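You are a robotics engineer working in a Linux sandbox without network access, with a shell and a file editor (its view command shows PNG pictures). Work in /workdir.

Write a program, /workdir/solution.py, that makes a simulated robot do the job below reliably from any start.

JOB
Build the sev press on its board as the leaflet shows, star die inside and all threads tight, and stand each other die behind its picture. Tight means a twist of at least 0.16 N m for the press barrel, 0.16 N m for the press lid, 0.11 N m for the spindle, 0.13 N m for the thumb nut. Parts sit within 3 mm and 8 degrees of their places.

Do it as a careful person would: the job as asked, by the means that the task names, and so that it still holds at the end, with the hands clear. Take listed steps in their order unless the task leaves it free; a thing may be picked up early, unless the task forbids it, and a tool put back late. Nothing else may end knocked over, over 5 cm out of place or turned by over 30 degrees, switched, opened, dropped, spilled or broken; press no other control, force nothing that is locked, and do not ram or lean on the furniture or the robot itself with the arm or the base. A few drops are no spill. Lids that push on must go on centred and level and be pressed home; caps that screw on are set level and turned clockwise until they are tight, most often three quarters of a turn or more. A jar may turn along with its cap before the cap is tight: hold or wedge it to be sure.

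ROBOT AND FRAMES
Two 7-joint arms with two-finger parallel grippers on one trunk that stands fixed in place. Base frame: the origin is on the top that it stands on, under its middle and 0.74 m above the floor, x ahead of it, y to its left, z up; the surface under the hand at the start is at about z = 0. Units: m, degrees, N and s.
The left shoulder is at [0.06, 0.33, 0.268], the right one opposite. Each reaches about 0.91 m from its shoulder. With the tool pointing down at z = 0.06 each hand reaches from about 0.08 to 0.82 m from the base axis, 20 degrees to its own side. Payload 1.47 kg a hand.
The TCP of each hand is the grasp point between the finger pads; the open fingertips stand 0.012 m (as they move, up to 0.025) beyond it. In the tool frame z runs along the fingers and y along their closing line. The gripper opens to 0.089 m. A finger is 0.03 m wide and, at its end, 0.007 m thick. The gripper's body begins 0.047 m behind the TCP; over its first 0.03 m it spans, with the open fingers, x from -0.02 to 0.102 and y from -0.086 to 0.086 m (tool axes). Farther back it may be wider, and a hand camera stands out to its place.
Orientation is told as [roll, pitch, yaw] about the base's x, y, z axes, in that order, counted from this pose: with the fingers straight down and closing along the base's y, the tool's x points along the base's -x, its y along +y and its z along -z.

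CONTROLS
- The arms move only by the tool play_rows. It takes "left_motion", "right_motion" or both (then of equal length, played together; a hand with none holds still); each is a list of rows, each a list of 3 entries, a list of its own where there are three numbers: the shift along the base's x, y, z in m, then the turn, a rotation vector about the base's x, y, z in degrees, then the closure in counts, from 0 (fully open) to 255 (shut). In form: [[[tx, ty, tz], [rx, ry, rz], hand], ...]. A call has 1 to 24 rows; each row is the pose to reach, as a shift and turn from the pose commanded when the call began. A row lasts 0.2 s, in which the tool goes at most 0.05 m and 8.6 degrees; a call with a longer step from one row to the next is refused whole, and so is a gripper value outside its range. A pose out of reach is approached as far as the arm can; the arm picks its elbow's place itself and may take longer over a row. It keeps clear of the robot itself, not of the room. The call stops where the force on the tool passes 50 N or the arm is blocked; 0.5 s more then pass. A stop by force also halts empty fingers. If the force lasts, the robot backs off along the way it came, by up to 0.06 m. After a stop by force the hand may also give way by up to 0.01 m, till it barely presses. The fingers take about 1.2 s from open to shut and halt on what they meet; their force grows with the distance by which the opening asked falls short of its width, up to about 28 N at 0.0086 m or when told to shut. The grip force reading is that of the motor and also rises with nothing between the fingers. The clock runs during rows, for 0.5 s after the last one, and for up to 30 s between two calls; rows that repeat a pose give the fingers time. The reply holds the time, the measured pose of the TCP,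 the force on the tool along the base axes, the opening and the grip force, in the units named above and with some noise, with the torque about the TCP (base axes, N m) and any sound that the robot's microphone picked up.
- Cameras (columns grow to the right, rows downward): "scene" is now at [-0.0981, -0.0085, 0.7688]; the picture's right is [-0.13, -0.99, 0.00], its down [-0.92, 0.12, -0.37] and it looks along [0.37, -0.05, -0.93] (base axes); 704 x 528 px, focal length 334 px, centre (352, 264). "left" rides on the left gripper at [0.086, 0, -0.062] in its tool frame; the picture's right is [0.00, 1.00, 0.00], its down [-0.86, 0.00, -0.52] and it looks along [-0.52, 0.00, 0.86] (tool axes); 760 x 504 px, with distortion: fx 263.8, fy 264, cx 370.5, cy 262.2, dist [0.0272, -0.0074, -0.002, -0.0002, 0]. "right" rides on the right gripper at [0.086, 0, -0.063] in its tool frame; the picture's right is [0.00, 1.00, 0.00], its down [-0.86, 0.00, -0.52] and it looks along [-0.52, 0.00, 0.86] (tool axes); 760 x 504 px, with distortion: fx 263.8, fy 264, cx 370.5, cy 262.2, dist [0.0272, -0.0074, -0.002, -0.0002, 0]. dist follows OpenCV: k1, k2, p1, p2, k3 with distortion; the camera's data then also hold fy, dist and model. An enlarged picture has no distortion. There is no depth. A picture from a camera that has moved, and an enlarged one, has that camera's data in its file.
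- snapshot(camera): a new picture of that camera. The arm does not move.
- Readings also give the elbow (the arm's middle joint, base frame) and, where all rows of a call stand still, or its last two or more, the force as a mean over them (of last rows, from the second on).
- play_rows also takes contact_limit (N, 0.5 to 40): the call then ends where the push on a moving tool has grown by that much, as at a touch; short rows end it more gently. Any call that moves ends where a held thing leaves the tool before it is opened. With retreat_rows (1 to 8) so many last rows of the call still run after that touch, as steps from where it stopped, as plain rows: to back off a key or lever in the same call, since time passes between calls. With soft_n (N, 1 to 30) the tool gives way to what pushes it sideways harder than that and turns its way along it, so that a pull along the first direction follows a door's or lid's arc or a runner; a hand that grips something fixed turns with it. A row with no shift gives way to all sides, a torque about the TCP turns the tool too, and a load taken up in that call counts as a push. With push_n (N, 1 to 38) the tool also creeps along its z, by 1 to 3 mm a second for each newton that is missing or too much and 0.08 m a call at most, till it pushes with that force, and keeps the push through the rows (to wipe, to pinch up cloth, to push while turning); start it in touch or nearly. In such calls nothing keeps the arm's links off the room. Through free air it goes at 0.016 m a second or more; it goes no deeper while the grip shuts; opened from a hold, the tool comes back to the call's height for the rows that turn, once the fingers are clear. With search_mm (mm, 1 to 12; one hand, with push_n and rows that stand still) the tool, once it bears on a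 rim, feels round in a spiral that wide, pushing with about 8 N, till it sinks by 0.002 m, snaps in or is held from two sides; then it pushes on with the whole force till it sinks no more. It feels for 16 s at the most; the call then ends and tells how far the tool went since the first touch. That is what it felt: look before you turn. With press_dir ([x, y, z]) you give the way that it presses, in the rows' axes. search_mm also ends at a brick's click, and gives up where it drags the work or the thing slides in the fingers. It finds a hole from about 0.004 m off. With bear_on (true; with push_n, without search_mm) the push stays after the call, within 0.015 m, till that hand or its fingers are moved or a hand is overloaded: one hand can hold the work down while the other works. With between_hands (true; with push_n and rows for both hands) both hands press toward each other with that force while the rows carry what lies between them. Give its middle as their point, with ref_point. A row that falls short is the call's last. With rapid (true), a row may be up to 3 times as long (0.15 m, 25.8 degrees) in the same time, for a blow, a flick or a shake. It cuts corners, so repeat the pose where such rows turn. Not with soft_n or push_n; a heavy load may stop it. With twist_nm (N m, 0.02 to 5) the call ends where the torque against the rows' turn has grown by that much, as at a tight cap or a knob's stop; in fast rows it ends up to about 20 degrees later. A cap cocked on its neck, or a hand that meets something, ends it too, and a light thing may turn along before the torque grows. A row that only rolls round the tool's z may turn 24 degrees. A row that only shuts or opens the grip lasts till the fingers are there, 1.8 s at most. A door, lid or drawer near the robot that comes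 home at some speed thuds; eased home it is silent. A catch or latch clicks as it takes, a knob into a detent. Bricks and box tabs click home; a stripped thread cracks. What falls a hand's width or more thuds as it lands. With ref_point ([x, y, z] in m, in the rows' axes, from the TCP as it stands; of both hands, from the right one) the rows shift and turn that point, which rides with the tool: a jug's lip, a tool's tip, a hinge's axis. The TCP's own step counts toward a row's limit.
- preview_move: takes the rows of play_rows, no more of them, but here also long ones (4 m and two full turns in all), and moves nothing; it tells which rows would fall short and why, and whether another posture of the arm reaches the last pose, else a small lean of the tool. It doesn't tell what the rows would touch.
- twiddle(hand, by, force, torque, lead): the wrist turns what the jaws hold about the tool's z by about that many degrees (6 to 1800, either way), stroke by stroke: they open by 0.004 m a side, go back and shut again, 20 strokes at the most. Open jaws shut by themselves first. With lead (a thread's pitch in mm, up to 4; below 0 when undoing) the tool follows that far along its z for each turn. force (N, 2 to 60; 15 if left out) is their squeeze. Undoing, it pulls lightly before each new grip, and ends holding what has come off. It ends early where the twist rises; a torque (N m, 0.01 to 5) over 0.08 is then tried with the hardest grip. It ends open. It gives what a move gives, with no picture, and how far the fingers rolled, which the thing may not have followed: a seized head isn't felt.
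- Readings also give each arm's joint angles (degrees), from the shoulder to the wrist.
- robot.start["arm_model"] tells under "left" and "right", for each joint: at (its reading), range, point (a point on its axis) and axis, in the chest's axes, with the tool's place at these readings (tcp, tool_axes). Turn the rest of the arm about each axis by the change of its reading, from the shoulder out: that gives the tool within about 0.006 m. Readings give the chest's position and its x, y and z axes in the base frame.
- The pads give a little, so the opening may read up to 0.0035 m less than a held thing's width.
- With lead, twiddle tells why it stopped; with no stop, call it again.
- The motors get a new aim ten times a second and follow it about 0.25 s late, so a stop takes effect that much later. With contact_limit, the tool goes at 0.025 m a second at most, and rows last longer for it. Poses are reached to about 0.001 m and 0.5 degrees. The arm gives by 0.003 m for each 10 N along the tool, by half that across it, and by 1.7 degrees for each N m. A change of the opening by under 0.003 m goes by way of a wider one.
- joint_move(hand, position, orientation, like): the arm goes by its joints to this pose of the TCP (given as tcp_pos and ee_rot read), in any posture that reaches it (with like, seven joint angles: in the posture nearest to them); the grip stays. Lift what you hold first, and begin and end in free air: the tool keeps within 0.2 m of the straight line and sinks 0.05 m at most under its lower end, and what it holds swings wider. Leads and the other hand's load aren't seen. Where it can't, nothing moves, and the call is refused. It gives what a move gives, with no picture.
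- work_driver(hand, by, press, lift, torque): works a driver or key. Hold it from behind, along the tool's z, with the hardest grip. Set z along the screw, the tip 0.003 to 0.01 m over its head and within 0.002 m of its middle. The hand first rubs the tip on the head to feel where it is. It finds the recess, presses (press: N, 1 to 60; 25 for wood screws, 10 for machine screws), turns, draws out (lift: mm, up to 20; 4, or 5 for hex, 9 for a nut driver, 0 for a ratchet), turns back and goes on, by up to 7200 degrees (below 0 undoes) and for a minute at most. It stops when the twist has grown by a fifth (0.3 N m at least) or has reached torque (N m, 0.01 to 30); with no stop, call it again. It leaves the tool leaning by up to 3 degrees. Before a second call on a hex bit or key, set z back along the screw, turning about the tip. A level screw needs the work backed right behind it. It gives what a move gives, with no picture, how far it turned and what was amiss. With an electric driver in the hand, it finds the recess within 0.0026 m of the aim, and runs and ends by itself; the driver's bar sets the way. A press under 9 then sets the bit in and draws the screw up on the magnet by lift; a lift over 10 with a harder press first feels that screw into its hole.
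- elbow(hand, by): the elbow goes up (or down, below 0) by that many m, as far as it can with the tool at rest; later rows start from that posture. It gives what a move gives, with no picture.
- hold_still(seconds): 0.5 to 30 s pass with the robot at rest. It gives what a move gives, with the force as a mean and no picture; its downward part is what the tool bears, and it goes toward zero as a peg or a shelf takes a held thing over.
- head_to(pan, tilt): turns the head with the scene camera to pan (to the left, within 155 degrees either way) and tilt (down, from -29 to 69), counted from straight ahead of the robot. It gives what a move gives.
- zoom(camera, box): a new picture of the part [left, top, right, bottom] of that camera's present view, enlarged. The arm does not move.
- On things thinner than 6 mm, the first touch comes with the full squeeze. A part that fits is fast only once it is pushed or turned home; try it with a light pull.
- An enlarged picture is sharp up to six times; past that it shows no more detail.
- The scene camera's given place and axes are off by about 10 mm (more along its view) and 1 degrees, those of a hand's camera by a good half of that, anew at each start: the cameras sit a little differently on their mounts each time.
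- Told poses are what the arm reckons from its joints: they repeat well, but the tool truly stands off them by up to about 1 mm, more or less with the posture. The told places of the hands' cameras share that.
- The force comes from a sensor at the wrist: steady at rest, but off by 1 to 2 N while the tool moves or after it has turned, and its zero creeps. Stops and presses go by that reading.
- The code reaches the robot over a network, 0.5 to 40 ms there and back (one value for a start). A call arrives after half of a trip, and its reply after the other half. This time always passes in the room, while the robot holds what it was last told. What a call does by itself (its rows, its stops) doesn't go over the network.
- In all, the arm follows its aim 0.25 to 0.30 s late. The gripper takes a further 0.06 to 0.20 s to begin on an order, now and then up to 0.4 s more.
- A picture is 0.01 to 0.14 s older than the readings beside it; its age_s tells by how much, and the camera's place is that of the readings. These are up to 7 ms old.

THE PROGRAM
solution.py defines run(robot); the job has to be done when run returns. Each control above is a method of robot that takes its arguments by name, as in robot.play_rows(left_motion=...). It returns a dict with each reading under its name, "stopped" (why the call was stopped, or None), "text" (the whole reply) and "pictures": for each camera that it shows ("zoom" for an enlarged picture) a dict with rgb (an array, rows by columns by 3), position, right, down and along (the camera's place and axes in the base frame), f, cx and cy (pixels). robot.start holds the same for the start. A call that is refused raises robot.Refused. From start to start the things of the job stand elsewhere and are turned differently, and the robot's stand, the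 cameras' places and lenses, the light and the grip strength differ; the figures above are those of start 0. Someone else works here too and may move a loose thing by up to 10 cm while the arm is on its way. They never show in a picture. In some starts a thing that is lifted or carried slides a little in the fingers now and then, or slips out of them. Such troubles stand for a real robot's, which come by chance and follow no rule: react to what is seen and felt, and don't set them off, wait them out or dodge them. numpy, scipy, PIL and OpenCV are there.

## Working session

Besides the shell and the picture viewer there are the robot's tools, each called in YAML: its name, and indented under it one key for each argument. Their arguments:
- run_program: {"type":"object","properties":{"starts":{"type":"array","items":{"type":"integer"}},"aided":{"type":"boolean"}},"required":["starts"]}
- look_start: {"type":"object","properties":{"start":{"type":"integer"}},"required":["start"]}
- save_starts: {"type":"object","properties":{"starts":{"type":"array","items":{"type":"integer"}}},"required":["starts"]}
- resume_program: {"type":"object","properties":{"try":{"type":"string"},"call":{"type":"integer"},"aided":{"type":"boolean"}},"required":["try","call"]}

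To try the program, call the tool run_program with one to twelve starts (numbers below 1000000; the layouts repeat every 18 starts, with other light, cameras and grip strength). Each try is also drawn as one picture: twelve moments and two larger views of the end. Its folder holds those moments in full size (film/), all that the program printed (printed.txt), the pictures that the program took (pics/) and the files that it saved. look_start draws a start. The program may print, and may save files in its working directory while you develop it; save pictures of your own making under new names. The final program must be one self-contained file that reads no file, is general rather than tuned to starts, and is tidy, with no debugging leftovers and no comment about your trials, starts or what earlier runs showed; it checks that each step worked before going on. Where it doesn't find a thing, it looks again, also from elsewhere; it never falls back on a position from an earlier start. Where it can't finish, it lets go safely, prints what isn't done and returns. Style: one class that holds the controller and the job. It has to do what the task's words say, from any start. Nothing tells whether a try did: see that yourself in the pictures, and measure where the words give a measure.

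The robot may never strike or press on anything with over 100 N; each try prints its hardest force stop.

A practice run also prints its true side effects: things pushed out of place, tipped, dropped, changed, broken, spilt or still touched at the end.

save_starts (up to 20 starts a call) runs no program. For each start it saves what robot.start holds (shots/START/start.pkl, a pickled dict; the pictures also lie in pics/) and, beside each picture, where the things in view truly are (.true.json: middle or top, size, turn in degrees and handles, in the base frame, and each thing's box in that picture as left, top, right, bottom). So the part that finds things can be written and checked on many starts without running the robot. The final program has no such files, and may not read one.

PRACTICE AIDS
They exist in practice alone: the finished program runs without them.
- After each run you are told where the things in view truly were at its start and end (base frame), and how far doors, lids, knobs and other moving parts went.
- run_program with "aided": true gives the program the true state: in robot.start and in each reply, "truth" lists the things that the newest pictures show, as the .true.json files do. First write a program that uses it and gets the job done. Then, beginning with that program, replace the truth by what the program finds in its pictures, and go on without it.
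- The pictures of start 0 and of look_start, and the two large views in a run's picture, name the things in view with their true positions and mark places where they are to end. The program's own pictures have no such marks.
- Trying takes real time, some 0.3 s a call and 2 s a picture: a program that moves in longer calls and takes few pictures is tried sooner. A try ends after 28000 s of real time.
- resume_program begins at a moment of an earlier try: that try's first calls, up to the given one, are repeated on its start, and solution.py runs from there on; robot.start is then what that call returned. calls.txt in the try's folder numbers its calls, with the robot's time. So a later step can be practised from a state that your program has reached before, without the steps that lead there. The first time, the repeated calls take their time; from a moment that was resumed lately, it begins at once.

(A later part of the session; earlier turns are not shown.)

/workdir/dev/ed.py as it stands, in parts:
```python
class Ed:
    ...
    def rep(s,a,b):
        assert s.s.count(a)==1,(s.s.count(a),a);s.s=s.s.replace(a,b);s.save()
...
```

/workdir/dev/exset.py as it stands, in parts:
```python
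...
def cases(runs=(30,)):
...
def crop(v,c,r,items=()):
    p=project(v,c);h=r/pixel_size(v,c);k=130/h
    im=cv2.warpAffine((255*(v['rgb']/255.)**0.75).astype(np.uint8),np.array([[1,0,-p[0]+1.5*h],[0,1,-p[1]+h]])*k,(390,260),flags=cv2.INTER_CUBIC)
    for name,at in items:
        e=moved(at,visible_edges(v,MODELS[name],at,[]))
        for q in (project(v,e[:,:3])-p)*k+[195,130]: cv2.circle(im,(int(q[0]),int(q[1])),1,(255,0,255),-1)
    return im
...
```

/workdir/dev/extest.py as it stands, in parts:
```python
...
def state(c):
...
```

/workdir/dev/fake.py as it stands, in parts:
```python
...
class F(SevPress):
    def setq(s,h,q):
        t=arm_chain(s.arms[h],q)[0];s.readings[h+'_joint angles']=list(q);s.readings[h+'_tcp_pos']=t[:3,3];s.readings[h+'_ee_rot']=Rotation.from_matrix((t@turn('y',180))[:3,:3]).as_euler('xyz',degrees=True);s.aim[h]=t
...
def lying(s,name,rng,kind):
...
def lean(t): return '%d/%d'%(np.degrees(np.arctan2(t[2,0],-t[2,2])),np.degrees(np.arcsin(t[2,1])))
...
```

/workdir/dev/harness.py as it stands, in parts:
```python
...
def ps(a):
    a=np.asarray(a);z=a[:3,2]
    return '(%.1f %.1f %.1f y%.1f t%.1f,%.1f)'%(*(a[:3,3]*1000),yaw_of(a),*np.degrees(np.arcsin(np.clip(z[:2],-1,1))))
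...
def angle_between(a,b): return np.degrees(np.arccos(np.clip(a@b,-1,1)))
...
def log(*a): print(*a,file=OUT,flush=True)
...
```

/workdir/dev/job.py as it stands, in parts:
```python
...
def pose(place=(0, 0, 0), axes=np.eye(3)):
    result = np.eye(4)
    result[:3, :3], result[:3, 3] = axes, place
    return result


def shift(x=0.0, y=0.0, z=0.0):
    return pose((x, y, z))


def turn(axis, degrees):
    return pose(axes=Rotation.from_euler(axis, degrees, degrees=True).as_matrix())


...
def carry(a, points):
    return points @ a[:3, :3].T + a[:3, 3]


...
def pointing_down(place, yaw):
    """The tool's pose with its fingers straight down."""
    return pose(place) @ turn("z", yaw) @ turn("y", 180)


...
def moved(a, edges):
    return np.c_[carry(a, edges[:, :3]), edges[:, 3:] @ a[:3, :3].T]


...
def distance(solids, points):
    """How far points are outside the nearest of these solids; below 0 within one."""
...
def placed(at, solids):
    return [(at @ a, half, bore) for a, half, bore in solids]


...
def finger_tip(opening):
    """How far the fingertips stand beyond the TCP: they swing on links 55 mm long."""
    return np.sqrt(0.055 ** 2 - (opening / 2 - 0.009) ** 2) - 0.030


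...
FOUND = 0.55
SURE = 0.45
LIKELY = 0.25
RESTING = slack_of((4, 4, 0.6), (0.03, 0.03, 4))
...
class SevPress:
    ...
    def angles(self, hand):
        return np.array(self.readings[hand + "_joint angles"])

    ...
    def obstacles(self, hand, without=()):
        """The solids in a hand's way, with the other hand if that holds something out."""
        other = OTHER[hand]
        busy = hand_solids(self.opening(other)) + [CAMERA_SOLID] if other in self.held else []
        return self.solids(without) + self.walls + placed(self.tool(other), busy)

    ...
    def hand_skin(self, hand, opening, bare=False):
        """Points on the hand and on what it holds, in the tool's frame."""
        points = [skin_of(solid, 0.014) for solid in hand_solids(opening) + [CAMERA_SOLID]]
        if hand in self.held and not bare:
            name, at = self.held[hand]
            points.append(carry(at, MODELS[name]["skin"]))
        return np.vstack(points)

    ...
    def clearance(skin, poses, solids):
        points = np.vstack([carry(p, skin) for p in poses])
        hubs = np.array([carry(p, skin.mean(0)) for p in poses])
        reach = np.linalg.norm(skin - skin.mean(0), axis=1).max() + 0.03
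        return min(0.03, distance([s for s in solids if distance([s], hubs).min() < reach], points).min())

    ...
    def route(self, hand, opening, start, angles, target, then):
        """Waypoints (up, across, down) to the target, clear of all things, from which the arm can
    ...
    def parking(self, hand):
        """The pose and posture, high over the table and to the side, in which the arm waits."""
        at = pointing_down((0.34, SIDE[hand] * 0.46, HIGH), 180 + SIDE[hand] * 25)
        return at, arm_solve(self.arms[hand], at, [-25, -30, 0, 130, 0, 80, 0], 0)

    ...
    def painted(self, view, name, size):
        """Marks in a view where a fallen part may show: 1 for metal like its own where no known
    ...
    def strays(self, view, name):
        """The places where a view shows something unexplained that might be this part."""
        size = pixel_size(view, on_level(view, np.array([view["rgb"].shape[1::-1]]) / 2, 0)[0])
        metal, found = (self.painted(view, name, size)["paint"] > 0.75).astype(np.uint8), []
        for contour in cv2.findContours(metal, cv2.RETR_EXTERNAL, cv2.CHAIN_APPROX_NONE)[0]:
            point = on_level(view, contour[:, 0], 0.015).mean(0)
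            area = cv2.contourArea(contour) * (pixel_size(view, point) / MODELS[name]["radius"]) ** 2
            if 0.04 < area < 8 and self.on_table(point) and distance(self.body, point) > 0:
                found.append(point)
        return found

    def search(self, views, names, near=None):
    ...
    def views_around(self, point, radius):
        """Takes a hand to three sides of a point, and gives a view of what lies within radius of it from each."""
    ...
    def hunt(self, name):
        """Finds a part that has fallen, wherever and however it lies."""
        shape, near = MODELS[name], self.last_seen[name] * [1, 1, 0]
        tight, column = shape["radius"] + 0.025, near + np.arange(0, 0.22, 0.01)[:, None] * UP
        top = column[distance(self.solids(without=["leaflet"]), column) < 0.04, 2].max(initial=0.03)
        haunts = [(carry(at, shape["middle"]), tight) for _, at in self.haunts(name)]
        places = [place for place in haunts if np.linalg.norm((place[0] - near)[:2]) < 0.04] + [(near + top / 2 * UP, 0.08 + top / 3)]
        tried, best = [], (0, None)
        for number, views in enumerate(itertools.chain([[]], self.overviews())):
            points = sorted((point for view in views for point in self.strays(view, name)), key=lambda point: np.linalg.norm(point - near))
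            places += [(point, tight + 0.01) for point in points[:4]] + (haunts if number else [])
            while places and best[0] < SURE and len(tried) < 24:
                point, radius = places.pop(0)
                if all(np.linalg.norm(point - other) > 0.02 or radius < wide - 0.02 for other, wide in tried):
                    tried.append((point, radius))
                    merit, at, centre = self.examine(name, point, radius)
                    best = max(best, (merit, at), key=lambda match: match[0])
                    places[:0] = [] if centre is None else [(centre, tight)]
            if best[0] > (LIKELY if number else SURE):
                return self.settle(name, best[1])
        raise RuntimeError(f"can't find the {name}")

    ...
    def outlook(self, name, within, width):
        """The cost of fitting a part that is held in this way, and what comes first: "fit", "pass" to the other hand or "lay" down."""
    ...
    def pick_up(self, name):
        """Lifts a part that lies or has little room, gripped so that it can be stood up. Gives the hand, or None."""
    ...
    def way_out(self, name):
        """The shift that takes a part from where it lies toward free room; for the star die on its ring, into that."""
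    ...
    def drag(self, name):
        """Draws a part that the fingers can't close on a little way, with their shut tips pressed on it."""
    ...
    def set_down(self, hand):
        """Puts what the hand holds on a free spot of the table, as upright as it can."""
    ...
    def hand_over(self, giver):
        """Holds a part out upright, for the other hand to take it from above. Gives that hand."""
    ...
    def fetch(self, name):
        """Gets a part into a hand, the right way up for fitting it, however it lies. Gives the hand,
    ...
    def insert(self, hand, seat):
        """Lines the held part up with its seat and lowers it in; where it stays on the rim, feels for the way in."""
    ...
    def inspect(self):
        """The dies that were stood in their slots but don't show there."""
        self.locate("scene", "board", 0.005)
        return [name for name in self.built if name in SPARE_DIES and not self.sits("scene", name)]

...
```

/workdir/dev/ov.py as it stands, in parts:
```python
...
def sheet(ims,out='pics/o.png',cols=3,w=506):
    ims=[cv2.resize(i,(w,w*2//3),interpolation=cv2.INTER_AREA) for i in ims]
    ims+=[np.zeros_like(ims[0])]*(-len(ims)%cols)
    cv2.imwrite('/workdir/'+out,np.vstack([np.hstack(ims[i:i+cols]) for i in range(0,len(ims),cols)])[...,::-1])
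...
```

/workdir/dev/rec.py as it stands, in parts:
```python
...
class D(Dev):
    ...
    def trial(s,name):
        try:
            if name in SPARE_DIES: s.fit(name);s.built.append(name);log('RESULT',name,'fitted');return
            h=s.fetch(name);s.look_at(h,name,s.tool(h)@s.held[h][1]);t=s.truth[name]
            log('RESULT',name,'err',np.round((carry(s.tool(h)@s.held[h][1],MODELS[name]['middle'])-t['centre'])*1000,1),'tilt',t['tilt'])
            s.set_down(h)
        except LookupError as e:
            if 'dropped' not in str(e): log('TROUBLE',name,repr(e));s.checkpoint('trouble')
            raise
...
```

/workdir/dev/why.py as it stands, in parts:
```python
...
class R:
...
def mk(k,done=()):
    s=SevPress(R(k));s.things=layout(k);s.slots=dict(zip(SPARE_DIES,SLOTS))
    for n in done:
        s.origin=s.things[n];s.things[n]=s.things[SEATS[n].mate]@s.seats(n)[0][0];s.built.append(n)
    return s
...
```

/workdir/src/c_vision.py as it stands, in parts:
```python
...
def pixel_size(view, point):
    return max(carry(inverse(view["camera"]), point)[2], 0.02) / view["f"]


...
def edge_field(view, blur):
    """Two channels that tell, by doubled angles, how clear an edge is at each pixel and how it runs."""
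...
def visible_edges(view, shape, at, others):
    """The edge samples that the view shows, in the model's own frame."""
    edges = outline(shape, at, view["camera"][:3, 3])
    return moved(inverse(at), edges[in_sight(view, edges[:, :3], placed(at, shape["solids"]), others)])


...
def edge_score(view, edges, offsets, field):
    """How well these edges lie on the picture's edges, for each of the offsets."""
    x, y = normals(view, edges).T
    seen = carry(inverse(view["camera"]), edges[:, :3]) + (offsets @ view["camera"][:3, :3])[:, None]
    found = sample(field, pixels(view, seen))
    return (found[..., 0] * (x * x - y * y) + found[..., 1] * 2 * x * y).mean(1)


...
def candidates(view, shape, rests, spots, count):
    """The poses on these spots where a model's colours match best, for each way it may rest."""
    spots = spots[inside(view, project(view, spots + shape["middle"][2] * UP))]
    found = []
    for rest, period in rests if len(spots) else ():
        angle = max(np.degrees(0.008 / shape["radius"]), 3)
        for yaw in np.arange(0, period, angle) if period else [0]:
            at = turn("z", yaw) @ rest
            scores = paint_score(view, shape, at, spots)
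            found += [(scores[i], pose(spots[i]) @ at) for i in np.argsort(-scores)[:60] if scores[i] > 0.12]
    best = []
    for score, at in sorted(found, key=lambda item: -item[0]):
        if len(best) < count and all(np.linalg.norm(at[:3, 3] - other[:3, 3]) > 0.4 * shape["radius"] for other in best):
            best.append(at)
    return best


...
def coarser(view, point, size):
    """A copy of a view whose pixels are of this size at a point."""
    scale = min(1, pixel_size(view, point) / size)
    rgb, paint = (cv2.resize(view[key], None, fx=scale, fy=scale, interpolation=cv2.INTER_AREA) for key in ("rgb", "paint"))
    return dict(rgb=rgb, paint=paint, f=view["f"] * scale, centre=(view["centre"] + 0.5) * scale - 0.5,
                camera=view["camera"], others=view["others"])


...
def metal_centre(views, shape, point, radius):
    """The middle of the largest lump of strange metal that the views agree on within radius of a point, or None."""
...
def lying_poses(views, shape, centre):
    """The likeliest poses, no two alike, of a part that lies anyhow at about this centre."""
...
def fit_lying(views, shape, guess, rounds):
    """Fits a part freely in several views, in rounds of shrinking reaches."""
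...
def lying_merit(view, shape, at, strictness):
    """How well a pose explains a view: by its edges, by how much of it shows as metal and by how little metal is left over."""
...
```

```bash
cd /workdir/dev; cat fake.py; echo ------; cat cp.py; echo -----; cat st.sh rs.sh ed.py build.sh
```

```text
"""kinematic dry run of the recovery planners on random fallen poses"""
import sys;sys.path.insert(0,'/workdir/dev')
from why import *
import multiprocessing as mp,warnings;warnings.simplefilter('ignore')
class F(SevPress):
    def setq(s,h,q):
        t=arm_chain(s.arms[h],q)[0];s.readings[h+'_joint angles']=list(q);s.readings[h+'_tcp_pos']=t[:3,3];s.readings[h+'_ee_rot']=Rotation.from_matrix((t@turn('y',180))[:3,:3]).as_euler('xyz',degrees=True);s.aim[h]=t
    def play(s,h,poses,**o):
        q=s.angles(h)
        for p in poses[::2]+poses[-1:]:
            q=arm_solve(s.arms[h],p,q)
            if q is None: raise LookupError('short')
        s.setq(h,q);s.aim[h]=poses[-1]
        s.readings[h+'_grip_width']=s.width[h] if s.closure[h]==SHUT else 0.0893*(1-s.closure[h]/SHUT)
    def swing(s,h,q): s.setq(h,q)
    def in_reach(s,h,w): return s.follow(h,s.angles(h),w) is not None
    def locate(s,*a): return True
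    def check_hold(s,h): pass
def lying(s,name,rng,kind):
    sh=MODELS[name];home=s.things.pop(name)
    R={'side':turn('y',{'piston':103,'spindle':84}.get(name,90)),'inv':turn('x',180),'flat':np.eye(4),'edge':turn('x',90),'lean':turn('y',25)}[kind]
    if name=='die ring' and kind=='side': R=turn('x',90)
    for _ in range(300):
        at=turn('z',rng.uniform(0,360))@R@pose(-sh['middle']);at=pose(np.r_[home[:2,3]+rng.uniform(-.08,.08,2),-carry(at,sh['skin'])[:,2].min()])@at
        if distance(s.solids(),carry(at,sh['skin'])).min()>0.003: return at
        if name in SPARE_DIES and rng.uniform()<.3:
            at=shift(z=.0181)@at
            if distance(s.solids(),carry(at,sh['skin'])).min()>0 and distance(s.solids(),at[:3,3])<0.002: return at
CASES=[('thumb nut','side'),('thumb nut','inv'),('die ring','side'),('die ring','inv'),('press lid','side'),('press lid','inv'),('press barrel','side'),('piston','side'),('spindle','side'),('cross handle','edge'),('star die','flat'),('fine die','flat'),('ribbon die','flat')]
def lean(t): return '%d/%d'%(np.degrees(np.arctan2(t[2,0],-t[2,2])),np.degrees(np.arcsin(t[2,1])))
def one(a):
    k,(name,kind)=a;rng=np.random.default_rng(k);order=list(SPARE_DIES+PRESS)
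    m=mk(k,order[:order.index(name)]);s=F(R(k));s.things=m.things;s.slots=m.slots;s.built=m.built
    for h in HANDS: s.setq(h,s.parking(h)[1])
    s.things[name]=at=lying(s,name,rng,kind);t0=time.time()
    out='%2d %-12s %-4s r%3d gap%3d '%(k,name,kind,min(np.linalg.norm(from_shoulder(h,at[:3,3])) for h in HANDS)*1000,1000*distance(s.solids([name]),carry(at,MODELS[name]['skin'])).min())
    try:
        h=s.pick_up(name);w=s.held[h][1];c=carry(w,HOLDS[name][0].spot[:3,3])*1000
        out+='%s lean %s x%.0f d%.1f %.0fs '%(h[0],lean(s.aim[h]),c[0],finger_tip(s.width[h])*1000-c[2],time.time()-t0)
        if s.outlook(name,w,s.width[h]*1000)[1]: g=s.hand_over(h);out+='-> %s %s'%(ps(s.aim[g]),s.angles(h).round())
        elif name!='star die' or w[2,2]>-.997:
            s.set_down(h);p=s.aim[h]@shift(z=.07)@w;out+='-> lean %s tilt %.0f drop %.0f'%(lean(s.aim[h]),angle_between(p[:3,2],UP),1+1000*carry(p,MODELS[name]['skin'])[:,2].min())
    except (RuntimeError,LookupError) as e: out+='FAIL '+str(e)
    return out+' %.0fs'%(time.time()-t0)
if __name__=='__main__':
    jobs=[(k,c) for c in CASES for k in eval(sys.argv[1]) if len(sys.argv)<4 or any(a in ' '.join(c) for a in sys.argv[3:])]
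    with mp.Pool(2) as p: rs=p.map(one,jobs,1)
    for r in rs:
        if sys.argv[2]=='all' or 'FAIL' in r: print(r)
    print(len(rs),'cases; longest',max(int(r.split()[-1][:-1]) for r in rs))
------
import sys;sys.path.insert(0,'/workdir/dev')
from fake import *
def state(run,n,cls=F):
    s=cls(R(run[1]%18));d=pickle.load(open(rundir(run)+'/cp_%d.pkl'%n,'rb'));s.table=np.array([[-.15,-.7],[.75,.6]]);s.__dict__.update(d);return s
-----
#!/bin/bash
for d in /workdir/runs/$(printf %03d $1)_*; do echo "== $(basename $d) $(grep 'TROUBLE\|CHECKPOINT.*\(trouble\|failed\)\|PRINT\|^[A-Za-z]*Error\|^real\|REFUSED\|out of reach,' $d/out.txt | sed 's/CHECKPOINT//; s/ real [0-9]*$//; s/press //; s/ die//; s/PRINT The is built.*/DONE/; s/TROUBLE //; s/LookupError//; s/.*out of reach,.*/short/; s/.*REFUSED.*/refused/; s/ out of the fingers//' | uniq -c | sed 's/^ *1 //; s/^ *//' | tr '\n' ';')"; done
#!/bin/bash
for d in /workdir/runs/$(printf %03d $1)_*; do echo "== $(basename $d)"; grep 'TROUBLE\|^FOUND\|^RESULT\|CHECKPOINT.*\(dropped\|trouble\)\|^real\|REFUSED\|> hand_over\|> pick_up' $d/out.txt | sed 's/CHECKPOINT//; s/ real [0-9]*$//; s/press //; s/LookupError//; s/^ *> //; s/  */ /g' | tr '\n' ';' | sed 's/; [0-9]* dropped/\n&/g'; echo; done
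class Ed:
    def __init__(s,f): s.p='/workdir/src/'+{'a':'a_geometry','b':'b_models','c':'c_vision','d':'d_arm','e':'e_controller','f':'f_job'}[f]+'.py';s.s=open(s.p).read()
    def rep(s,a,b):
        assert s.s.count(a)==1,(s.s.count(a),a);s.s=s.s.replace(a,b);s.save()
    def span(s,a,b,new):
        i=s.s.index(a);j=s.s.index(b,i+1);s.s=s.s[:i]+new+s.s[j:];s.save()
    def save(s):
        open(s.p,'w').write(s.s)
        import os;os.system('/workdir/dev/build.sh')
#!/bin/bash
cat /workdir/src/*.py > /workdir/dev/job.py
```

```bash
cd /workdir; export OMP_NUM_THREADS=1 OPENBLAS_NUM_THREADS=1; python3 dev/exset.py "(30,32)"; echo; python3 dev/extest.py "(30,)" show "30/0 thumb nut"; cat dev/why.py
```

```text
30/0 fine die 90 True 0.7152 90; 30/0 thumb nut 166 True 0.2901 87; 30/0 thumb nut 184 False 0.1273 87; 30/0 thumb nut 217 False 0.06921 87; 30/0 thumb nut 235 False 0.1181 87; 30/0 press lid 919 True 0.7059 0; 30/0 press lid 950 True 0.7117 0; 30/0 spindle 987 True 0.3757 49; 30/0 spindle 997 True 0.4638 49; 30/0 spindle 1047 True 0.4264 85; 30/0 spindle 1057 False 0.1458 85; 30/1 star die 73 True 0.8017 16; 30/1 star die 107 True 0.819 0; 30/1 star die 134 True 0.7831 0; 30/1 die ring 174 True 0.7235 0; 30/1 die ring 201 True 0.7092 0; 30/1 die ring 232 True 0.7111 0; 30/1 piston 271 True 0.6359 0; 30/1 piston 303 True 0.6041 0; 30/1 coarse die 344 True 0.7216 90; 30/16 star die 74 True 0.6926 0; 30/16 star die 108 True 0.7961 0; 30/16 die ring 143 True 0.7314 180; 30/16 die ring 191 True 0.7258 0; 30/16 piston 226 True 0.2941 103; 30/16 piston 243 False 0.0 103; 30/16 piston 261 False 0.1307 103; 30/16 piston 319 False 0.06497 103; 30/16 piston 358 True 0.2977 103; 30/16 piston 400 True 0.6823 0; 30/16 piston 432 True 0.7218 0; 30/16 fine die 465 True 0.6911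 90; 30/2 cross handle 87 True 0.7782 90; 30/2 cross handle 135 True 0.8165 90; 30/2 cross handle 157 True 0.7923 90; 30/2 press barrel 192 True 0.8448 0; 30/2 press barrel 223 True 0.8118 0; 30/2 spindle 258 True 0.2531 96; 30/2 spindle 268 False 0.0627 96; 30/2 spindle 279 True 0.3168 96; 30/2 spindle 298 False 0.0 96; 30/2 spindle 310 False 0.0 96; 30/5 cross handle 84 True 0.7981 0; 30/5 cross handle 116 True 0.8876 0; 30/5 press barrel 158 False 0.0 0; 30/5 press barrel 175 True 0.8692 0; 30/5 press barrel 206 True 0.829 0; 30/5 spindle 241 False 0.0 85; 30/5 spindle 251 False 0.1201 85; 30/5 spindle 263 False 0.0 85; 30/5 spindle 280 False 0.1168 85; 30/9 coarse die 80 True 0.7653 116; 30/9 thumb nut 149 False 0.03544 0; 30/9 thumb nut 161 True 0.6935 0; 30/9 thumb nut 194 True 0.6902 0; 30/9 press lid 227 False 0.2441 43; 30/9 press lid 237 True 0.6749 43; 30/9 press lid 264 True 0.6847 0; 30/9 press lid 295 True 0.6998 0; 30/9 spindle 330 True 0.2425 83; 30/9 spindle 342 True 0.4108 83; 30/9 spindle 359 False 0.04623 83; 30/9 spindle 371 False 0.0 83; 30/9 spindle 390 False 0.07709 83; 30/9 spindle 402 False 0.06311 83; 30/9 spindle 423 True 0.1785 83; 30/9 spindle 441 False 0.0 83; 30/9 spindle 458 True 0.2092 83; 30/9 spindle 473 False 0.06679 83; 32/39 star die 234 True 0.8331 0; 32/39 star die 266 False 0.1526 33; 32/39 star die 277 False 0.0 33; 32/39 star die 301 False 0.1743 33; 32/39 star die 316 False 0.2422 33; 
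30/0 thumb nut 166         here tilt 87 merit 0.35 hull 1 err 1.8 dtilt 70 3s BAD
30/0 thumb nut 184         away tilt 87 merit 0.00 BAD
30/0 thumb nut 217         away tilt 87 merit 0.00 BAD
30/0 thumb nut 235         away tilt 87 merit 0.00 BAD
good [] 0 of 1 wrong [0.0, 0.0, 0.0, 0.35]
import sys;sys.path.insert(0,'/workdir/dev')
from harness import *
from layouts import layout
class R:
    Refused=Exception
    def __init__(s,k): s.start=pickle.load(open(f'/workdir/shots/{k}/start.pkl','rb'))
def mk(k,done=()):
    s=SevPress(R(k));s.things=layout(k);s.slots=dict(zip(SPARE_DIES,SLOTS))
    for n in done:
        s.origin=s.things[n];s.things[n]=s.things[SEATS[n].mate]@s.seats(n)[0][0];s.built.append(n)
    return s
if __name__=='__main__':
    k=int(sys.argv[1]);name=sys.argv[2];leans=eval(sys.argv[3]) if len(sys.argv)>3 else [0]
    order=list(SPARE_DIES)+list(PRESS)
    s=mk(k,order[:order.index(name)] if name not in SPARE_DIES else ())
    at=s.things[name];print(ps(at))
    for n,a in s.things.items():
        d=np.linalg.norm(a[:2,3]-at[:2,3])
        if d<0.2: print('  ',n,ps(a),round(d*1000))
    for hand in HANDS:
      if np.linalg.norm(from_shoulder(hand,at[:3,3]))>0.3: continue
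      for lean in leans:
        for tool in s.grasps(name,lean):
            solids=s.solids(without=[name,'board','die holder','parts holder',*set(PRESS)&set(s.built)])
            room=s.clearance(s.hand_skin(hand,GRIPS[name].coming*MM,bare=True),[tool,shift(z=.03)@tool],solids)
            target=shift(z=max(s.headroom(name,tool)+0.03,0.14-tool[2,3]))@tool
            rs=[s.route(hand,GRIPS[name].coming*MM,*st,target,[tool]) is not None for st in (s.parking(hand),s.overhand(hand,tool,1),s.overhand(hand,tool,-1))]
            print(hand,lean,'off %.0f'%wrap(tool_yaw(tool)-easy_yaw(hand,tool[:3,3])),'room %.1f'%(room*1000),rs)
```

View /workdir/pics/o.png

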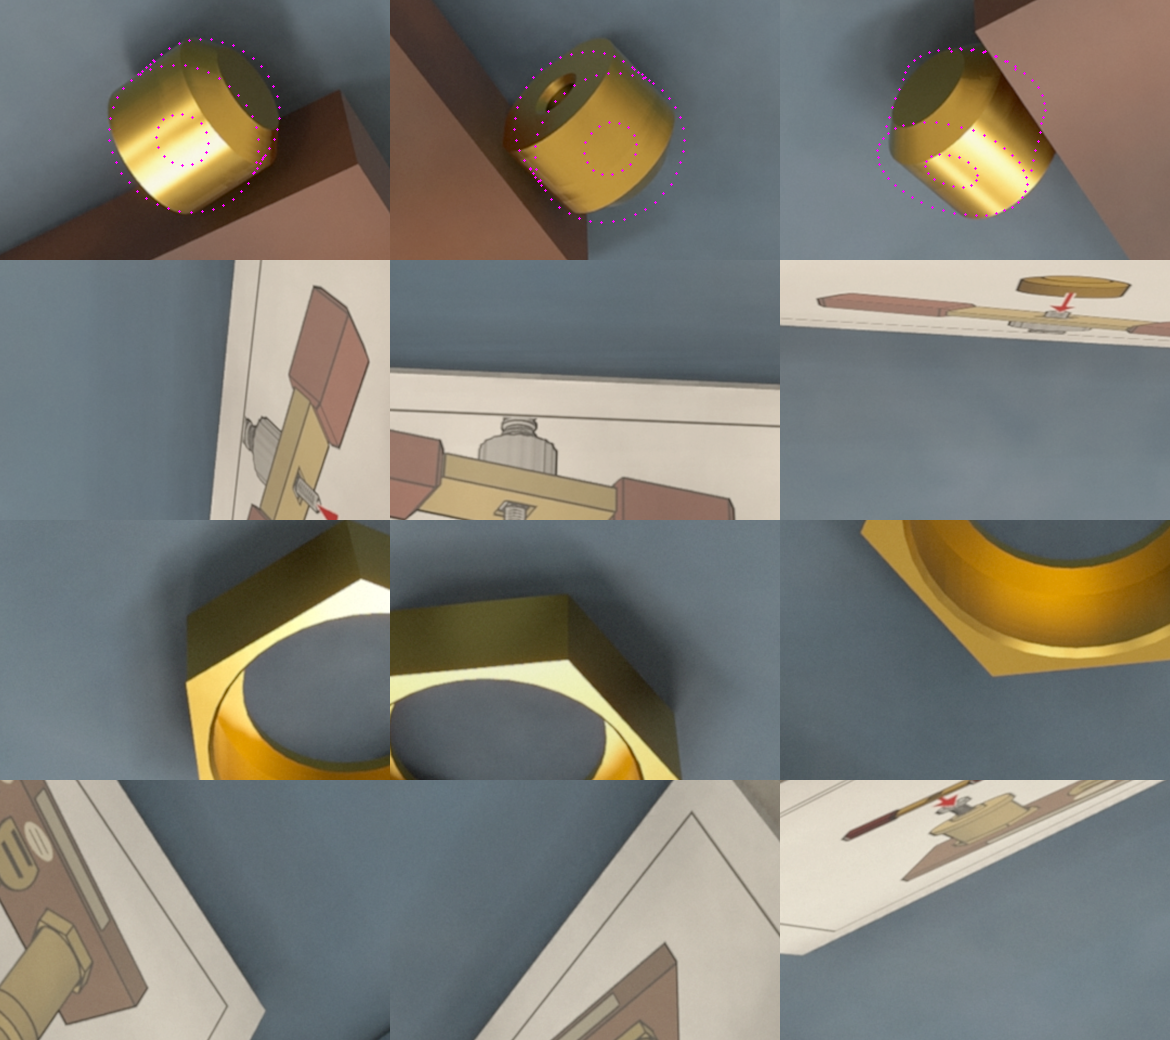

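```bash
cd /workdir; export OMP_NUM_THREADS=1 OPENBLAS_NUM_THREADS=1; cat > /tmp/n1.py <<'E'
import sys;sys.path.insert(0,'/workdir/dev')
from extest import *
c=[c for c in cases((30,)) if c['tag']=='30/0 thumb nut 166'][0]
s,vs=state(c);sh=MODELS['thumb nut'];print(c['centre'],c['yaw'],c['tilt'],sh['middle'],sh['radius'])
views=[s.painted(v,'thumb nut',pixel_size(v,c['point'])) for v in s.views_around()]
rough=[coarser(v,c['point'],sh['radius']/55) for v in views]
res=[]
for yaw in range(0,360,10):
    at=pose(c['centre'])@turn('z',yaw)@turn('y',90)@pose(-sh['middle'])
    a=fit_lying(rough,sh,at,((7,5,4),(4,3,2)));a=fit_lying(views,sh,a,((5,4,3,2),(2,1.6,1.6)))
    res.append((np.mean([lying_merit(v,sh,a,2) for v in rough]),yaw,a))
res.sort(key=lambda r:-r[0])
for m,y,a in res[:5]: print(round(m,2),y,ps(a),np.round((carry(a,sh['middle'])-c['centre'])*1000,1))
a=res[0][2]
for v in rough:
    print(lying_merit(v,sh,a,2),edge_score(v,moved(a,visible_edges(v,sh,a,v['others'])),np.zeros((1,3)),edge_field(v,1)))
ims=[crop(v,c['centre'],0.02,[('thumb nut',a)]) for v in views]
ims+=[crop(dict(v,rgb=np.dstack([v['paint']*255]*3).astype(np.uint8)),c['centre'],0.02,[('thumb nut',a)]) for v in views]
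sheet(ims,cols=3,w=500)
ctr=metal_centre(rough,sh,c['point'],c['radius'])
for g in lying_poses(rough,sh,ctr): print(ps(g),round(angle_between(g[:3,2],a[:3,2])),np.round((carry(g,sh['middle'])-c['centre'])*1000,1))
E
python3 /tmp/n1.py
```

```text
[0.234 0.049 0.012] 103.0 87 [0.     0.     0.0098] 0.015883639381451597
0.62 10 (226.0 47.9 10.4 y-5.0 t78.3,11.2) [ 1.6  0.8 -1. ]
0.6 0 (225.9 48.2 10.6 y10.6 t79.8,9.5) [ 1.6  0.8 -0.8]
0.47 20 (225.4 47.1 11.0 y87.1 t76.2,13.8) [ 1.   0.4 -0.9]
0.3 270 (233.5 58.7 12.0 y17.9 t3.4,-86.5) [ 0.  -0.1 -0. ]
0.3 280 (232.3 58.6 12.3 y37.4 t10.9,-79.0) [0.2 0.  0. ]
0.5595453096439614 [0.5655]
0.7015536843784115 [0.7061]
0.5933022491475776 [0.6587]
(236.7 45.4 4.8 y120.0 t-11.0,19.4) 94 [ 0.8 -0.3  1.8]
(233.5 49.6 3.8 y0.0 t0.0,0.0) 87 [-0.5  0.6  1.6]
(236.8 50.6 4.8 y180.0 t-22.5,0.0) 109 [-1.   1.6  1.8]
(234.2 53.0 21.2 y120.0 t11.0,-19.4) 86 [2.1 0.7 0.1]
(233.8 59.3 12.5 y-90.0 t-0.0,-90.0) 101 [-0.2  0.5  0.5]
(233.6 51.1 19.6 y180.0 t0.0,0.0) 93 [-0.4  2.1 -2.2]
(231.9 53.3 4.8 y-60.0 t11.0,-19.4) 80 [-0.3  1.1  1.8]
(234.4 53.8 4.8 y-120.0 t-11.0,-19.4) 101 [-1.5  1.6  1.8]
(231.2 46.4 4.8 y60.0 t11.0,19.4) 72 [-0.9  0.7  1.8]
(230.3 49.6 4.8 y0.0 t22.5,0.0) 65 [0.  0.6 1.8]
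(235.0 58.6 17.5 y84.0 t-5.5,-66.8) 107 [0.1 0.6 1.8]
(235.9 48.8 21.2 y-60.0 t-11.0,19.4) 100 [-0.   3.   0.1]
(233.3 41.0 12.5 y90.0 t0.0,90.0) 79 [-0.7  1.8  0.5]
(234.4 40.8 11.5 y96.0 t-5.5,66.8) 84 [-0.5  0.8  3.3]
(232.0 49.6 21.2 y180.0 t22.5,0.0) 71 [1.7 0.6 0.1]
(236.1 42.7 19.9 y-81.8 t-5.8,44.4) 90 [1.1 0.5 0.9]
(230.3 60.9 17.5 y108.0 t16.6,-61.5) 85 [-0.9  3.3  1.8]
(228.9 61.9 15.3 y-72.0 t16.6,-61.5) 82 [-2.3  4.3  7. ]
(233.5 52.0 21.2 y60.0 t-11.0,-19.4) 108 [-2.3 -0.3  0.1]
(236.9 55.8 19.9 y49.1 t-27.6,-32.3) 127 [-1.7  1.6  0.9]
(236.4 42.1 12.5 y112.5 t-22.5,67.5) 101 [-1.4  2.1  0.5]
(236.0 41.7 17.5 y-84.0 t-5.5,66.8) 86 [1.  1.7 1.8]
(228.6 56.7 19.9 y114.5 t17.1,-40.0) 83 [-2.6  1.4  0.9]
(237.2 42.4 11.5 y120.0 t-27.5,53.1) 106 [-1.3  1.2  3.3]
```

View /workdir/pics/o.png

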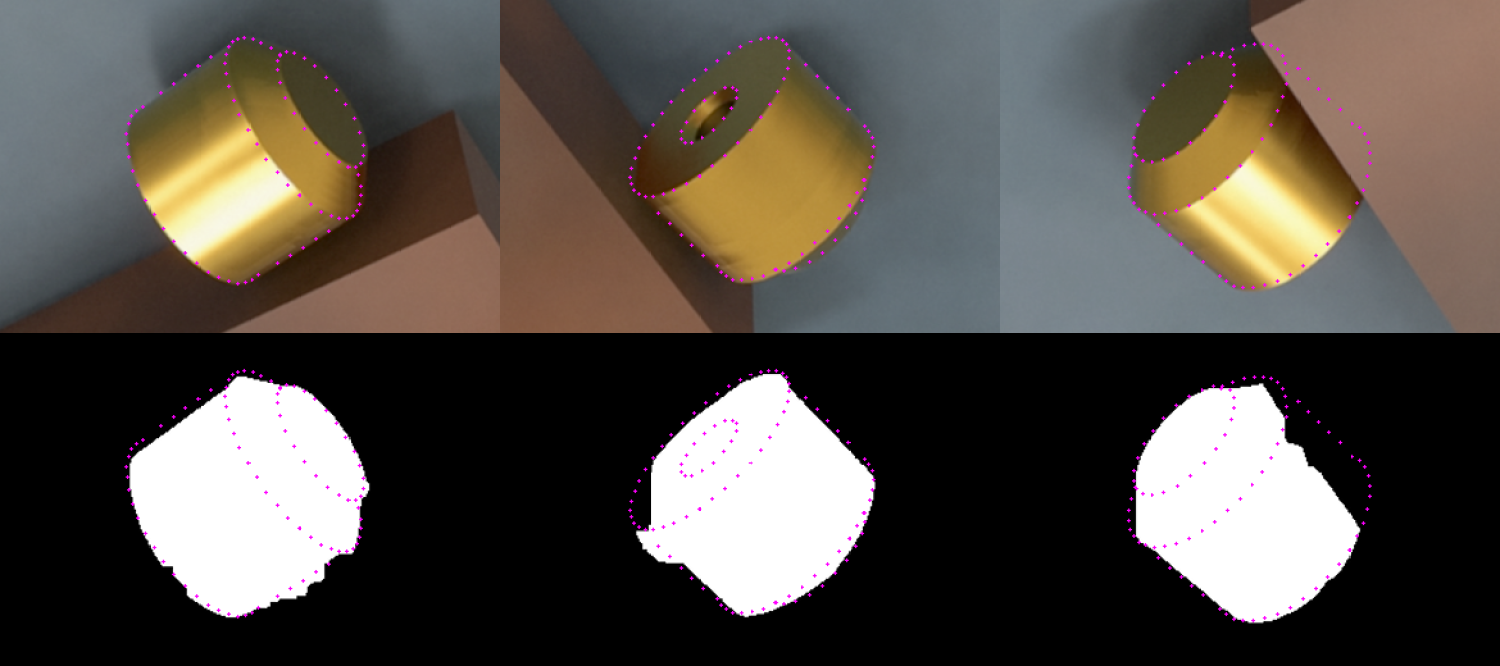

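```bash
cd /workdir; export OMP_NUM_THREADS=1 OPENBLAS_NUM_THREADS=1; cat > /tmp/n2.py <<'E'
exec(open('/tmp/n1.py').read().split('res=[]')[0])
import inspect
src=inspect.getsource(job.lying_poses).replace('    best = []\n','    return found\n')
exec(src,job.__dict__)
ctr=metal_centre(rough,sh,c['point'],c['radius']);print(ctr)
f=sorted(job.lying_poses(rough,sh,ctr),key=lambda x:-x[0]);ax=np.array([.97,.19,0]);ax/=np.linalg.norm(ax)
for i,(m,g) in enumerate(f):
    if i<3 or angle_between(g[:3,2],ax)<35: print(i,round(m,3),ps(g),round(angle_between(g[:3,2],ax)),np.round((carry(g,sh['middle'])-c['centre'])*1000,1))
print(len(f))
t0=time.time()
rs=[]
for m,g in f:
    a=fit_lying(rough,sh,g,((7,5,4),(4,3,2)));rs.append((np.mean([lying_merit(v,sh,a,2) for v in rough]),angle_between(a[:3,2],ax),angle_between(g[:3,2],ax)))
print(time.time()-t0);print(np.round(sorted(rs)[::-1][:8],2))
E
python3 /tmp/n2.py
```

```text
[0.234 0.049 0.012] 103.0 87 [0.     0.     0.0098] 0.015883639381451597
[0.2343 0.0501 0.0128]
0 0.792 (236.7 45.4 4.8 y120.0 t-11.0,19.4) 97 [ 0.8 -0.3  1.8]
1 0.785 (233.5 49.6 3.8 y0.0 t0.0,0.0) 90 [-0.5  0.6  1.6]
2 0.769 (236.8 50.6 4.8 y180.0 t-22.5,0.0) 112 [-1.   1.6  1.8]
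30 0.695 (225.1 51.1 12.5 y0.0 t90.0,0.0) 11 [0.9 2.1 0.5]
40 0.664 (226.2 46.5 12.5 y22.5 t67.5,22.5) 11 [1.3 1.3 0.5]
51 0.643 (222.8 51.1 17.5 y180.0 t67.5,0.0) 25 [-2.2  2.1  1.8]
63 0.618 (227.5 46.7 11.5 y24.0 t57.6,22.1) 26 [1.7 1.4 3.3]
66 0.603 (229.0 44.2 12.5 y45.0 t45.0,45.0) 34 [2.  2.1 0.5]
69 0.596 (225.9 54.3 12.5 y-22.5 t67.5,-22.5) 34 [0.9 1.6 0.5]
72 0.587 (227.8 49.6 11.5 y0.0 t67.5,0.0) 25 [2.9 0.6 3.3]
80 0.539 (224.0 46.5 17.5 y-156.0 t57.6,22.1) 26 [-1.8  1.2  1.8]
82
6.362008333206177
[[  0.57   3.89  11.08]
 [  0.52   4.86  11.42]
 [  0.35  91.95  90.  ]
 [  0.34  85.55  82.87]
 [  0.34 114.55 112.06]
 [  0.33  84.45  82.87]
 [  0.32  69.48  67.94]
 [  0.32  99.04  97.13]]
```

```bash
cd /workdir/dev; export OMP_NUM_THREADS=1 OPENBLAS_NUM_THREADS=1; python3 - <<'E'
from ed import Ed
e=Ed('c')
e.rep('if len(best) < 24 and sum(','if len(best) < 1.4 / shape["radius"] and sum(')
e.rep('"""The likeliest poses, no two alike, of a part that lies anyhow at about this centre."""','"""The likeliest poses, no two alike, of a part that lies anyhow at about this centre; more of them for a small part."""')
E
cd ..; time python3 dev/extest.py "(30,32)" bad
```

```text
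30/0 spindle 987           here tilt 49 merit 0.38 hull 15 err 2.8 dtilt 3 13s 
30/0 spindle 997           here tilt 49 merit 0.44 hull 14 err 2.3 dtilt 0 15s 
30/16 piston 226           here tilt103 merit 0.43 hull 6 err 0.7 dtilt 1 6s 
30/16 piston 358           here tilt103 merit 0.44 hull 6 err 1.1 dtilt 1 5s 
30/2 spindle 258           here tilt 96 merit 0.37 hull 9 err 1.3 dtilt 0 12s 
30/2 spindle 279           here tilt 96 merit 0.37 hull 10 err 3.5 dtilt -4 9s BAD
30/9 spindle 330           here tilt 83 merit 0.32 hull 11 err 1.2 dtilt -0 15s 
30/9 spindle 342           here tilt 83 merit 0.42 hull 11 err 0.3 dtilt -1 14s 
30/9 spindle 423           here tilt 83 merit 0.31 hull 6 err 0.9 dtilt -3 14s BAD
30/9 spindle 458           here tilt 83 merit 0.31 hull 13 err 1.8 dtilt -4 15s BAD
good [0.32, 0.37, 0.38, 0.42, 0.43, 0.44, 0.44, 0.46, 0.5, 0.52, 0.54, 0.58] 45 of 47 wrong [0.11, 0.14, 0.19, 0.31, 0.31, 0.37]
real	4m33.729s
user	8m58.608s
sys	0m1.924s
```

```bash
cd /workdir/dev; export OMP_NUM_THREADS=1 OPENBLAS_NUM_THREADS=1; python3 - <<'E'
from ed import Ed
e=Ed('e')
e.rep('SURE = 0.45\n','')
e.rep('        tried, best = [], (0, None)\n','        tried, best, sure = [], (0, None), 0.3 if name in STEEL else 0.45\n')
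e.rep('best[0] < SURE and','best[0] < sure and')
e.rep('(LIKELY if number else SURE)','(LIKELY if number else sure)')
s=open('fake.py').read()
a=s.index("    try:\n        h=s.pick_up");b=s.index("    except (RuntimeError,LookupError)")
s=s[:a]+'''    try:
        h=s.pick_up(name)
        if h is None:
            w=s.way_out(name);s.drag(name);return out+'DRAG %s %.0fs'%((w*1000).round(),time.time()-t0)
        w=s.held[h][1];c=carry(w,HOLDS[name][0].spot[:3,3])*1000;way=s.outlook(name,w,s.width[h]*1000)[1]
        out+='%s w%.0f lean %s x%.0f d%.1f %s %.0fs '%(h[0],s.width[h]*1000,lean(s.aim[h]),c[0],finger_tip(s.width[h])*1000-c[2],way,time.time()-t0)
        if way=='pass': g=s.hand_over(h);out+='-> %s %s'%(ps(s.aim[g]),s.angles(h).round())
        elif way=='lay':
            s.set_down(h);p=s.aim[h]@shift(z=.07)@w;out+='-> lean %s tilt %.0f drop %.0f'%(lean(s.aim[h]),angle_between(p[:3,2],UP),1+1000*carry(p,MODELS[name]['skin'])[:,2].min())
'''+s[b:]
s=s.replace("s.built=m.built\n","s.built=m.built;s.table=np.array([[-.15,-.75],[.78,.7]])\n")
s=s.replace("if sys.argv[2]=='all' or 'FAIL' in r:","if sys.argv[2]=='all' or 'FAIL' in r or 'DRAG' in r:")
open('fake.py','w').write(s)
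s=open('rec.py').read()
s=s.replace("h=s.fetch(name);s.look_at","h=s.fetch(name)\n            if h is None: log('RESULT',name,'in seat');return\n            s.look_at")
open('rec.py','w').write(s)
E
cd ..; time python3 dev/fake.py "[0,3,7]" all
```

```text
 0 thumb nut    side r316 gap  5 FAIL can't get at the thumb nut 4s
 3 thumb nut    side r229 gap151 r w25 lean 0/0 x-9 d7.0 lay 3s -> lean 60/0 tilt 30 drop -0 5s
 7 thumb nut    side r285 gap190 r w25 lean 59/0 x-9 d7.0 lay 3s -> lean -5/0 tilt 25 drop 0 5s
 0 thumb nut    inv  r319 gap  5 r w25 lean -14/0 x-9 d4.0 lay 6s -> lean 60/-7 tilt 104 drop 0 9s
 3 thumb nut    inv  r230 gap152 r w25 lean 0/0 x-9 d7.0 lay 10s -> lean 60/7 tilt 119 drop 0 12s
 7 thumb nut    inv  r279 gap189 r w25 lean 60/0 x-9 d4.0 lay 9s -> lean -20/0 tilt 100 drop 0 11s
 0 die ring     side r352 gap 13 r w59 lean 45/30 x-9 d7.0 lay 5s -> lean -20/0 tilt 25 drop -0 6s
 3 die ring     side r378 gap 74 l w59 lean -14/-29 x-0 d4.0 lay 5s -> lean 60/0 tilt 15 drop -0 6s
 7 die ring     side r391 gap137 l w59 lean 59/30 x-9 d4.0 lay 5s -> lean -20/0 tilt 10 drop -0 6s
 0 die ring     inv  r352 gap 10 r w59 lean -29/0 x9 d7.0 lay 5s -> lean 59/0 tilt 90 drop 0 7s
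 3 die ring     inv  r384 gap 74 l w59 lean 60/0 x-9 d7.0 pass 5s -> (450.0 -40.0 329.8 y30.0 t-0.0,-0.0) [-10.  34.  10. 131.  95. 114.  16.] 8s
 7 die ring     inv  r386 gap117 r w59 lean 60/0 x-9 d7.0 pass 4s -> (450.0 40.0 329.8 y-30.0 t-0.0,0.0) [-10.  34.  10. 131.  95. 114.  16.] 8s
 0 press lid    side r215 gap 33 r w60 lean -14/0 x-0 d11.0 pass 3s -> (450.0 40.0 223.8 y-15.0 t-0.0,0.0) [-40.  31.  37. 149.  97.  87.   3.] 3s
 3 press lid    side r118 gap 31 l w60 lean -29/0 x-9 d11.0 lay 3s -> lean 49/0 tilt 10 drop 1 4s
 7 press lid    side r347 gap 80 r w60 lean 59/0 x0 d11.0 lay 4s -> lean -10/0 tilt 20 drop 0 6s
 0 press lid    inv  r228 gap 22 r w60 lean 60/0 x0 d7.0 pass 16s -> (450.0 40.0 323.8 y-15.0 t-0.0,0.0) [ -2.  25.   4. 149. 109. 117.   6.] 21s
 3 press lid    inv  r127 gap 32 r w60 lean 60/0 x-9 d11.0 pass 14s -> (450.0 40.0 323.8 y-15.0 t-0.0,0.0) [ -6.  27.   9. 148. 109. 115.   5.] 16s
 7 press lid    inv  r339 gap 74 r w60 lean 60/0 x-9 d11.0 pass 16s -> (450.0 40.0 323.8 y0.0 t-0.0,0.0) [-155.  -37.  156.  132.  108.  131.   20.] 19s
 0 press barrel side r219 gap 88 r w52 lean 44/0 x25 d-13.7 lay 5s -> lean -45/0 tilt 0 drop -0 6s
 3 press barrel side r215 gap 55 r w52 lean -29/0 x-30 d-6.5 lay 5s -> lean 59/0 tilt 0 drop 0 6s
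 7 press barrel side r602 gap119 l w52 lean 60/0 x17 d-19.3 lay 4s -> lean -30/0 tilt 0 drop -0 4s
 0 piston       side r438 gap 22 l w14 lean -29/0 x0 d7.0 lay 5s -> lean 65/6 tilt 10 drop -0 6s
 3 piston       side r275 gap 66 r w14 lean -15/0 x-0 d7.0 lay 4s -> lean 65/-6 tilt 23 drop -0 6s
 7 piston       side r617 gap 68 l w14 lean 0/0 x0 d11.0 lay 4s -> lean 65/-6 tilt 38 drop 0 6s
 0 spindle      side r287 gap 10 r w10 lean 0/0 x-0 d4.0 pass 6s -> (450.0 40.0 292.0 y-30.0 t-0.0,0.0) [-28.   2.  25. 138.  83.  87.  40.] 7s
 3 spindle      side r294 gap 14 r w10 lean 0/0 x-0 d4.0 pass 8s -> (450.0 40.0 292.0 y90.0 t0.0,-0.0) [  46.    3.  -50.  138.   85.   90. -141.] 8s
 7 spindle      side r376 gap 34 r w10 lean 0/0 x-9 d4.0 pass 8s -> (450.0 40.0 292.0 y-90.0 t-0.0,0.0) [ -4.   3.   0. 138.  84.  87.  38.] 8s
 0 cross handle edge r211 gap 12 r w15 lean 15/0 x-9 d7.0 pass 7s -> (390.0 40.0 229.5 y-15.0 t-0.0,0.0) [-26.  12.  21. 142.  83.  89. 117.] 8s
 3 cross handle edge r275 gap 50 l w15 lean -14/0 x-80 d-16.8 pass 4s -> (450.0 -40.0 229.5 y45.0 t-0.0,-0.0) [ -4. -12.   8. 169. 122.  79. -70.] 5s
 7 cross handle edge r466 gap 16 r w15 lean 14/0 x-9 d7.0 pass 8s -> (450.0 40.0 229.5 y-15.0 t-0.0,0.0) [-22.  20.  18. 130.  82.  88. 121.] 9s
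 0 star die     flat r262 gap  5 r w51 lean 0/0 x0 d1.8 fit 3s  3s
 3 star die     flat r163 gap  5 r w51 lean 0/0 x0 d1.8 fit 5s  5s
 7 star die     flat r241 gap  3 r w51 lean 0/0 x0 d1.8 fit 3s  3s
 0 fine die     flat r211 gap 11 r w51 lean 0/0 x0 d1.8 pass 7s -> (450.0 40.0 224.5 y-15.0 t-0.0,0.0) [-18.   2.  17. 156. 102.  85.  21.] 8s
 3 fine die     flat r231 gap  0 r w51 lean 0/0 x0 d1.8 pass 4s -> (450.0 40.0 224.5 y0.0 t-0.0,0.0) [-15.  16.  11. 137.  85.  89.  27.] 4s
 7 fine die     flat r335 gap 20 r w51 lean 0/0 x0 d1.8 pass 4s -> (450.0 40.0 224.5 y0.0 t-0.0,0.0) [-23.  17.  19. 137.  84.  87.  28.] 4s
 0 ribbon die   flat r299 gap 19 r w51 lean 0/0 x0 d1.8 pass 5s -> (450.0 40.0 224.5 y-15.0 t-0.0,0.0) [-10.   2.   9. 156. 102.  85.  21.] 5s
 3 ribbon die   flat r291 gap  0 r w51 lean 0/0 x0 d1.8 pass 4s -> (450.0 40.0 224.5 y0.0 t-0.0,0.0) [-15.  16.  11. 137.  85.  89.  27.] 5s
 7 ribbon die   flat r417 gap 19 r w51 lean 0/0 x0 d1.8 pass 5s -> (450.0 40.0 224.5 y0.0 t-0.0,0.0) [-19.  16.  15. 137.  84.  88.  28.] 5s
39 cases; longest 21
real	2m19.968s
user	4m32.321s
sys	0m1.185s
```

```bash
cd /workdir; export OMP_NUM_THREADS=1 OPENBLAS_NUM_THREADS=1; cat > /tmp/f1.py <<'E'
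import sys;sys.path.insert(0,'/workdir/dev')
from fake import *
k=0;name='thumb nut';rng=np.random.default_rng(k);order=list(SPARE_DIES+PRESS)
m=mk(k,order[:order.index(name)]);s=F(R(k));s.things=m.things;s.slots=m.slots;s.built=m.built;s.table=np.array([[-.15,-.75],[.78,.7]])
for h in HANDS: s.setq(h,s.parking(h)[1])
s.things[name]=at=lying(s,name,rng,'side');print(ps(at))
for n,a in s.things.items():
    d=distance(placed(a,MODELS[n]['solids']),carry(at,MODELS[name]['skin'])).min()
    if d<0.1: print(n,ps(a),d)
E
python3 /tmp/f1.py
```

```text
(227.6 61.0 12.5 y-130.7 t-40.7,-49.3)
board (193.0 -95.0 0.0 y-89.0 t0.0,0.0) 0.00539628809063375
die ring (191.9 -30.0 16.0 y-89.0 t0.0,0.0) 0.04724014876944862
piston (191.9 -30.0 22.0 y-89.0 t0.0,0.0) 0.05513160892909058
press barrel (191.9 -30.0 22.0 y-89.0 t0.0,0.0) 0.0516670778296363
press lid (191.9 -30.0 105.0 y-89.0 t0.0,0.0) 0.09606263179465624
star die (191.9 -30.0 20.5 y-89.0 t0.0,0.0) 0.051617156828827136
thumb nut (227.6 61.0 12.5 y-130.7 t-40.7,-49.3) -1.8214596497756474e-17
```

```bash
cd /workdir; export OMP_NUM_THREADS=1 OPENBLAS_NUM_THREADS=1; cat >> /tmp/f1.py <<'E'
way=s.way_out(name);print(way);sh=MODELS[name];middle=carry(at,sh['middle']);skin=s.hand_skin(None,0)
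for yaw in range(0,360,20):
    tool=pointing_down(middle+finger_tip(0)*UP,yaw)
    room=s.clearance(skin,[pose(share*way+0.003*UP)@tool for share in (0,.5,1)],s.obstacles('left',[name]))
    above=shift(z=0.0425)@tool
    print(yaw,round(room*1000,1),[s.route(h,0.001,*s.parking(h),above,[tool,pose(way)@tool]) is not None for h in HANDS],round(1000*s.clearance(skin,[above],s.obstacles('left'))))
E
python3 /tmp/f1.py | tail -19
```

```text
[0.0354 0.0354 0.    ]
0 -4.8 [False, False] -2
20 -6.7 [False, False] -5
40 -6.7 [False, False] -5
60 -6.7 [False, False] -5
80 -6.7 [False, False] -5
100 -6.5 [False, False] -5
120 -5.5 [False, False] -2
140 -6.4 [False, False] -5
160 -6.4 [False, False] -3
180 -4.8 [False, False] -2
200 -6.7 [False, False] -5
220 -6.7 [False, False] -5
240 -6.7 [False, False] -5
260 -6.7 [False, False] -5
280 -6.5 [False, False] -5
300 -5.5 [False, False] -2
320 -6.4 [False, False] -5
340 -6.4 [False, False] -3
```

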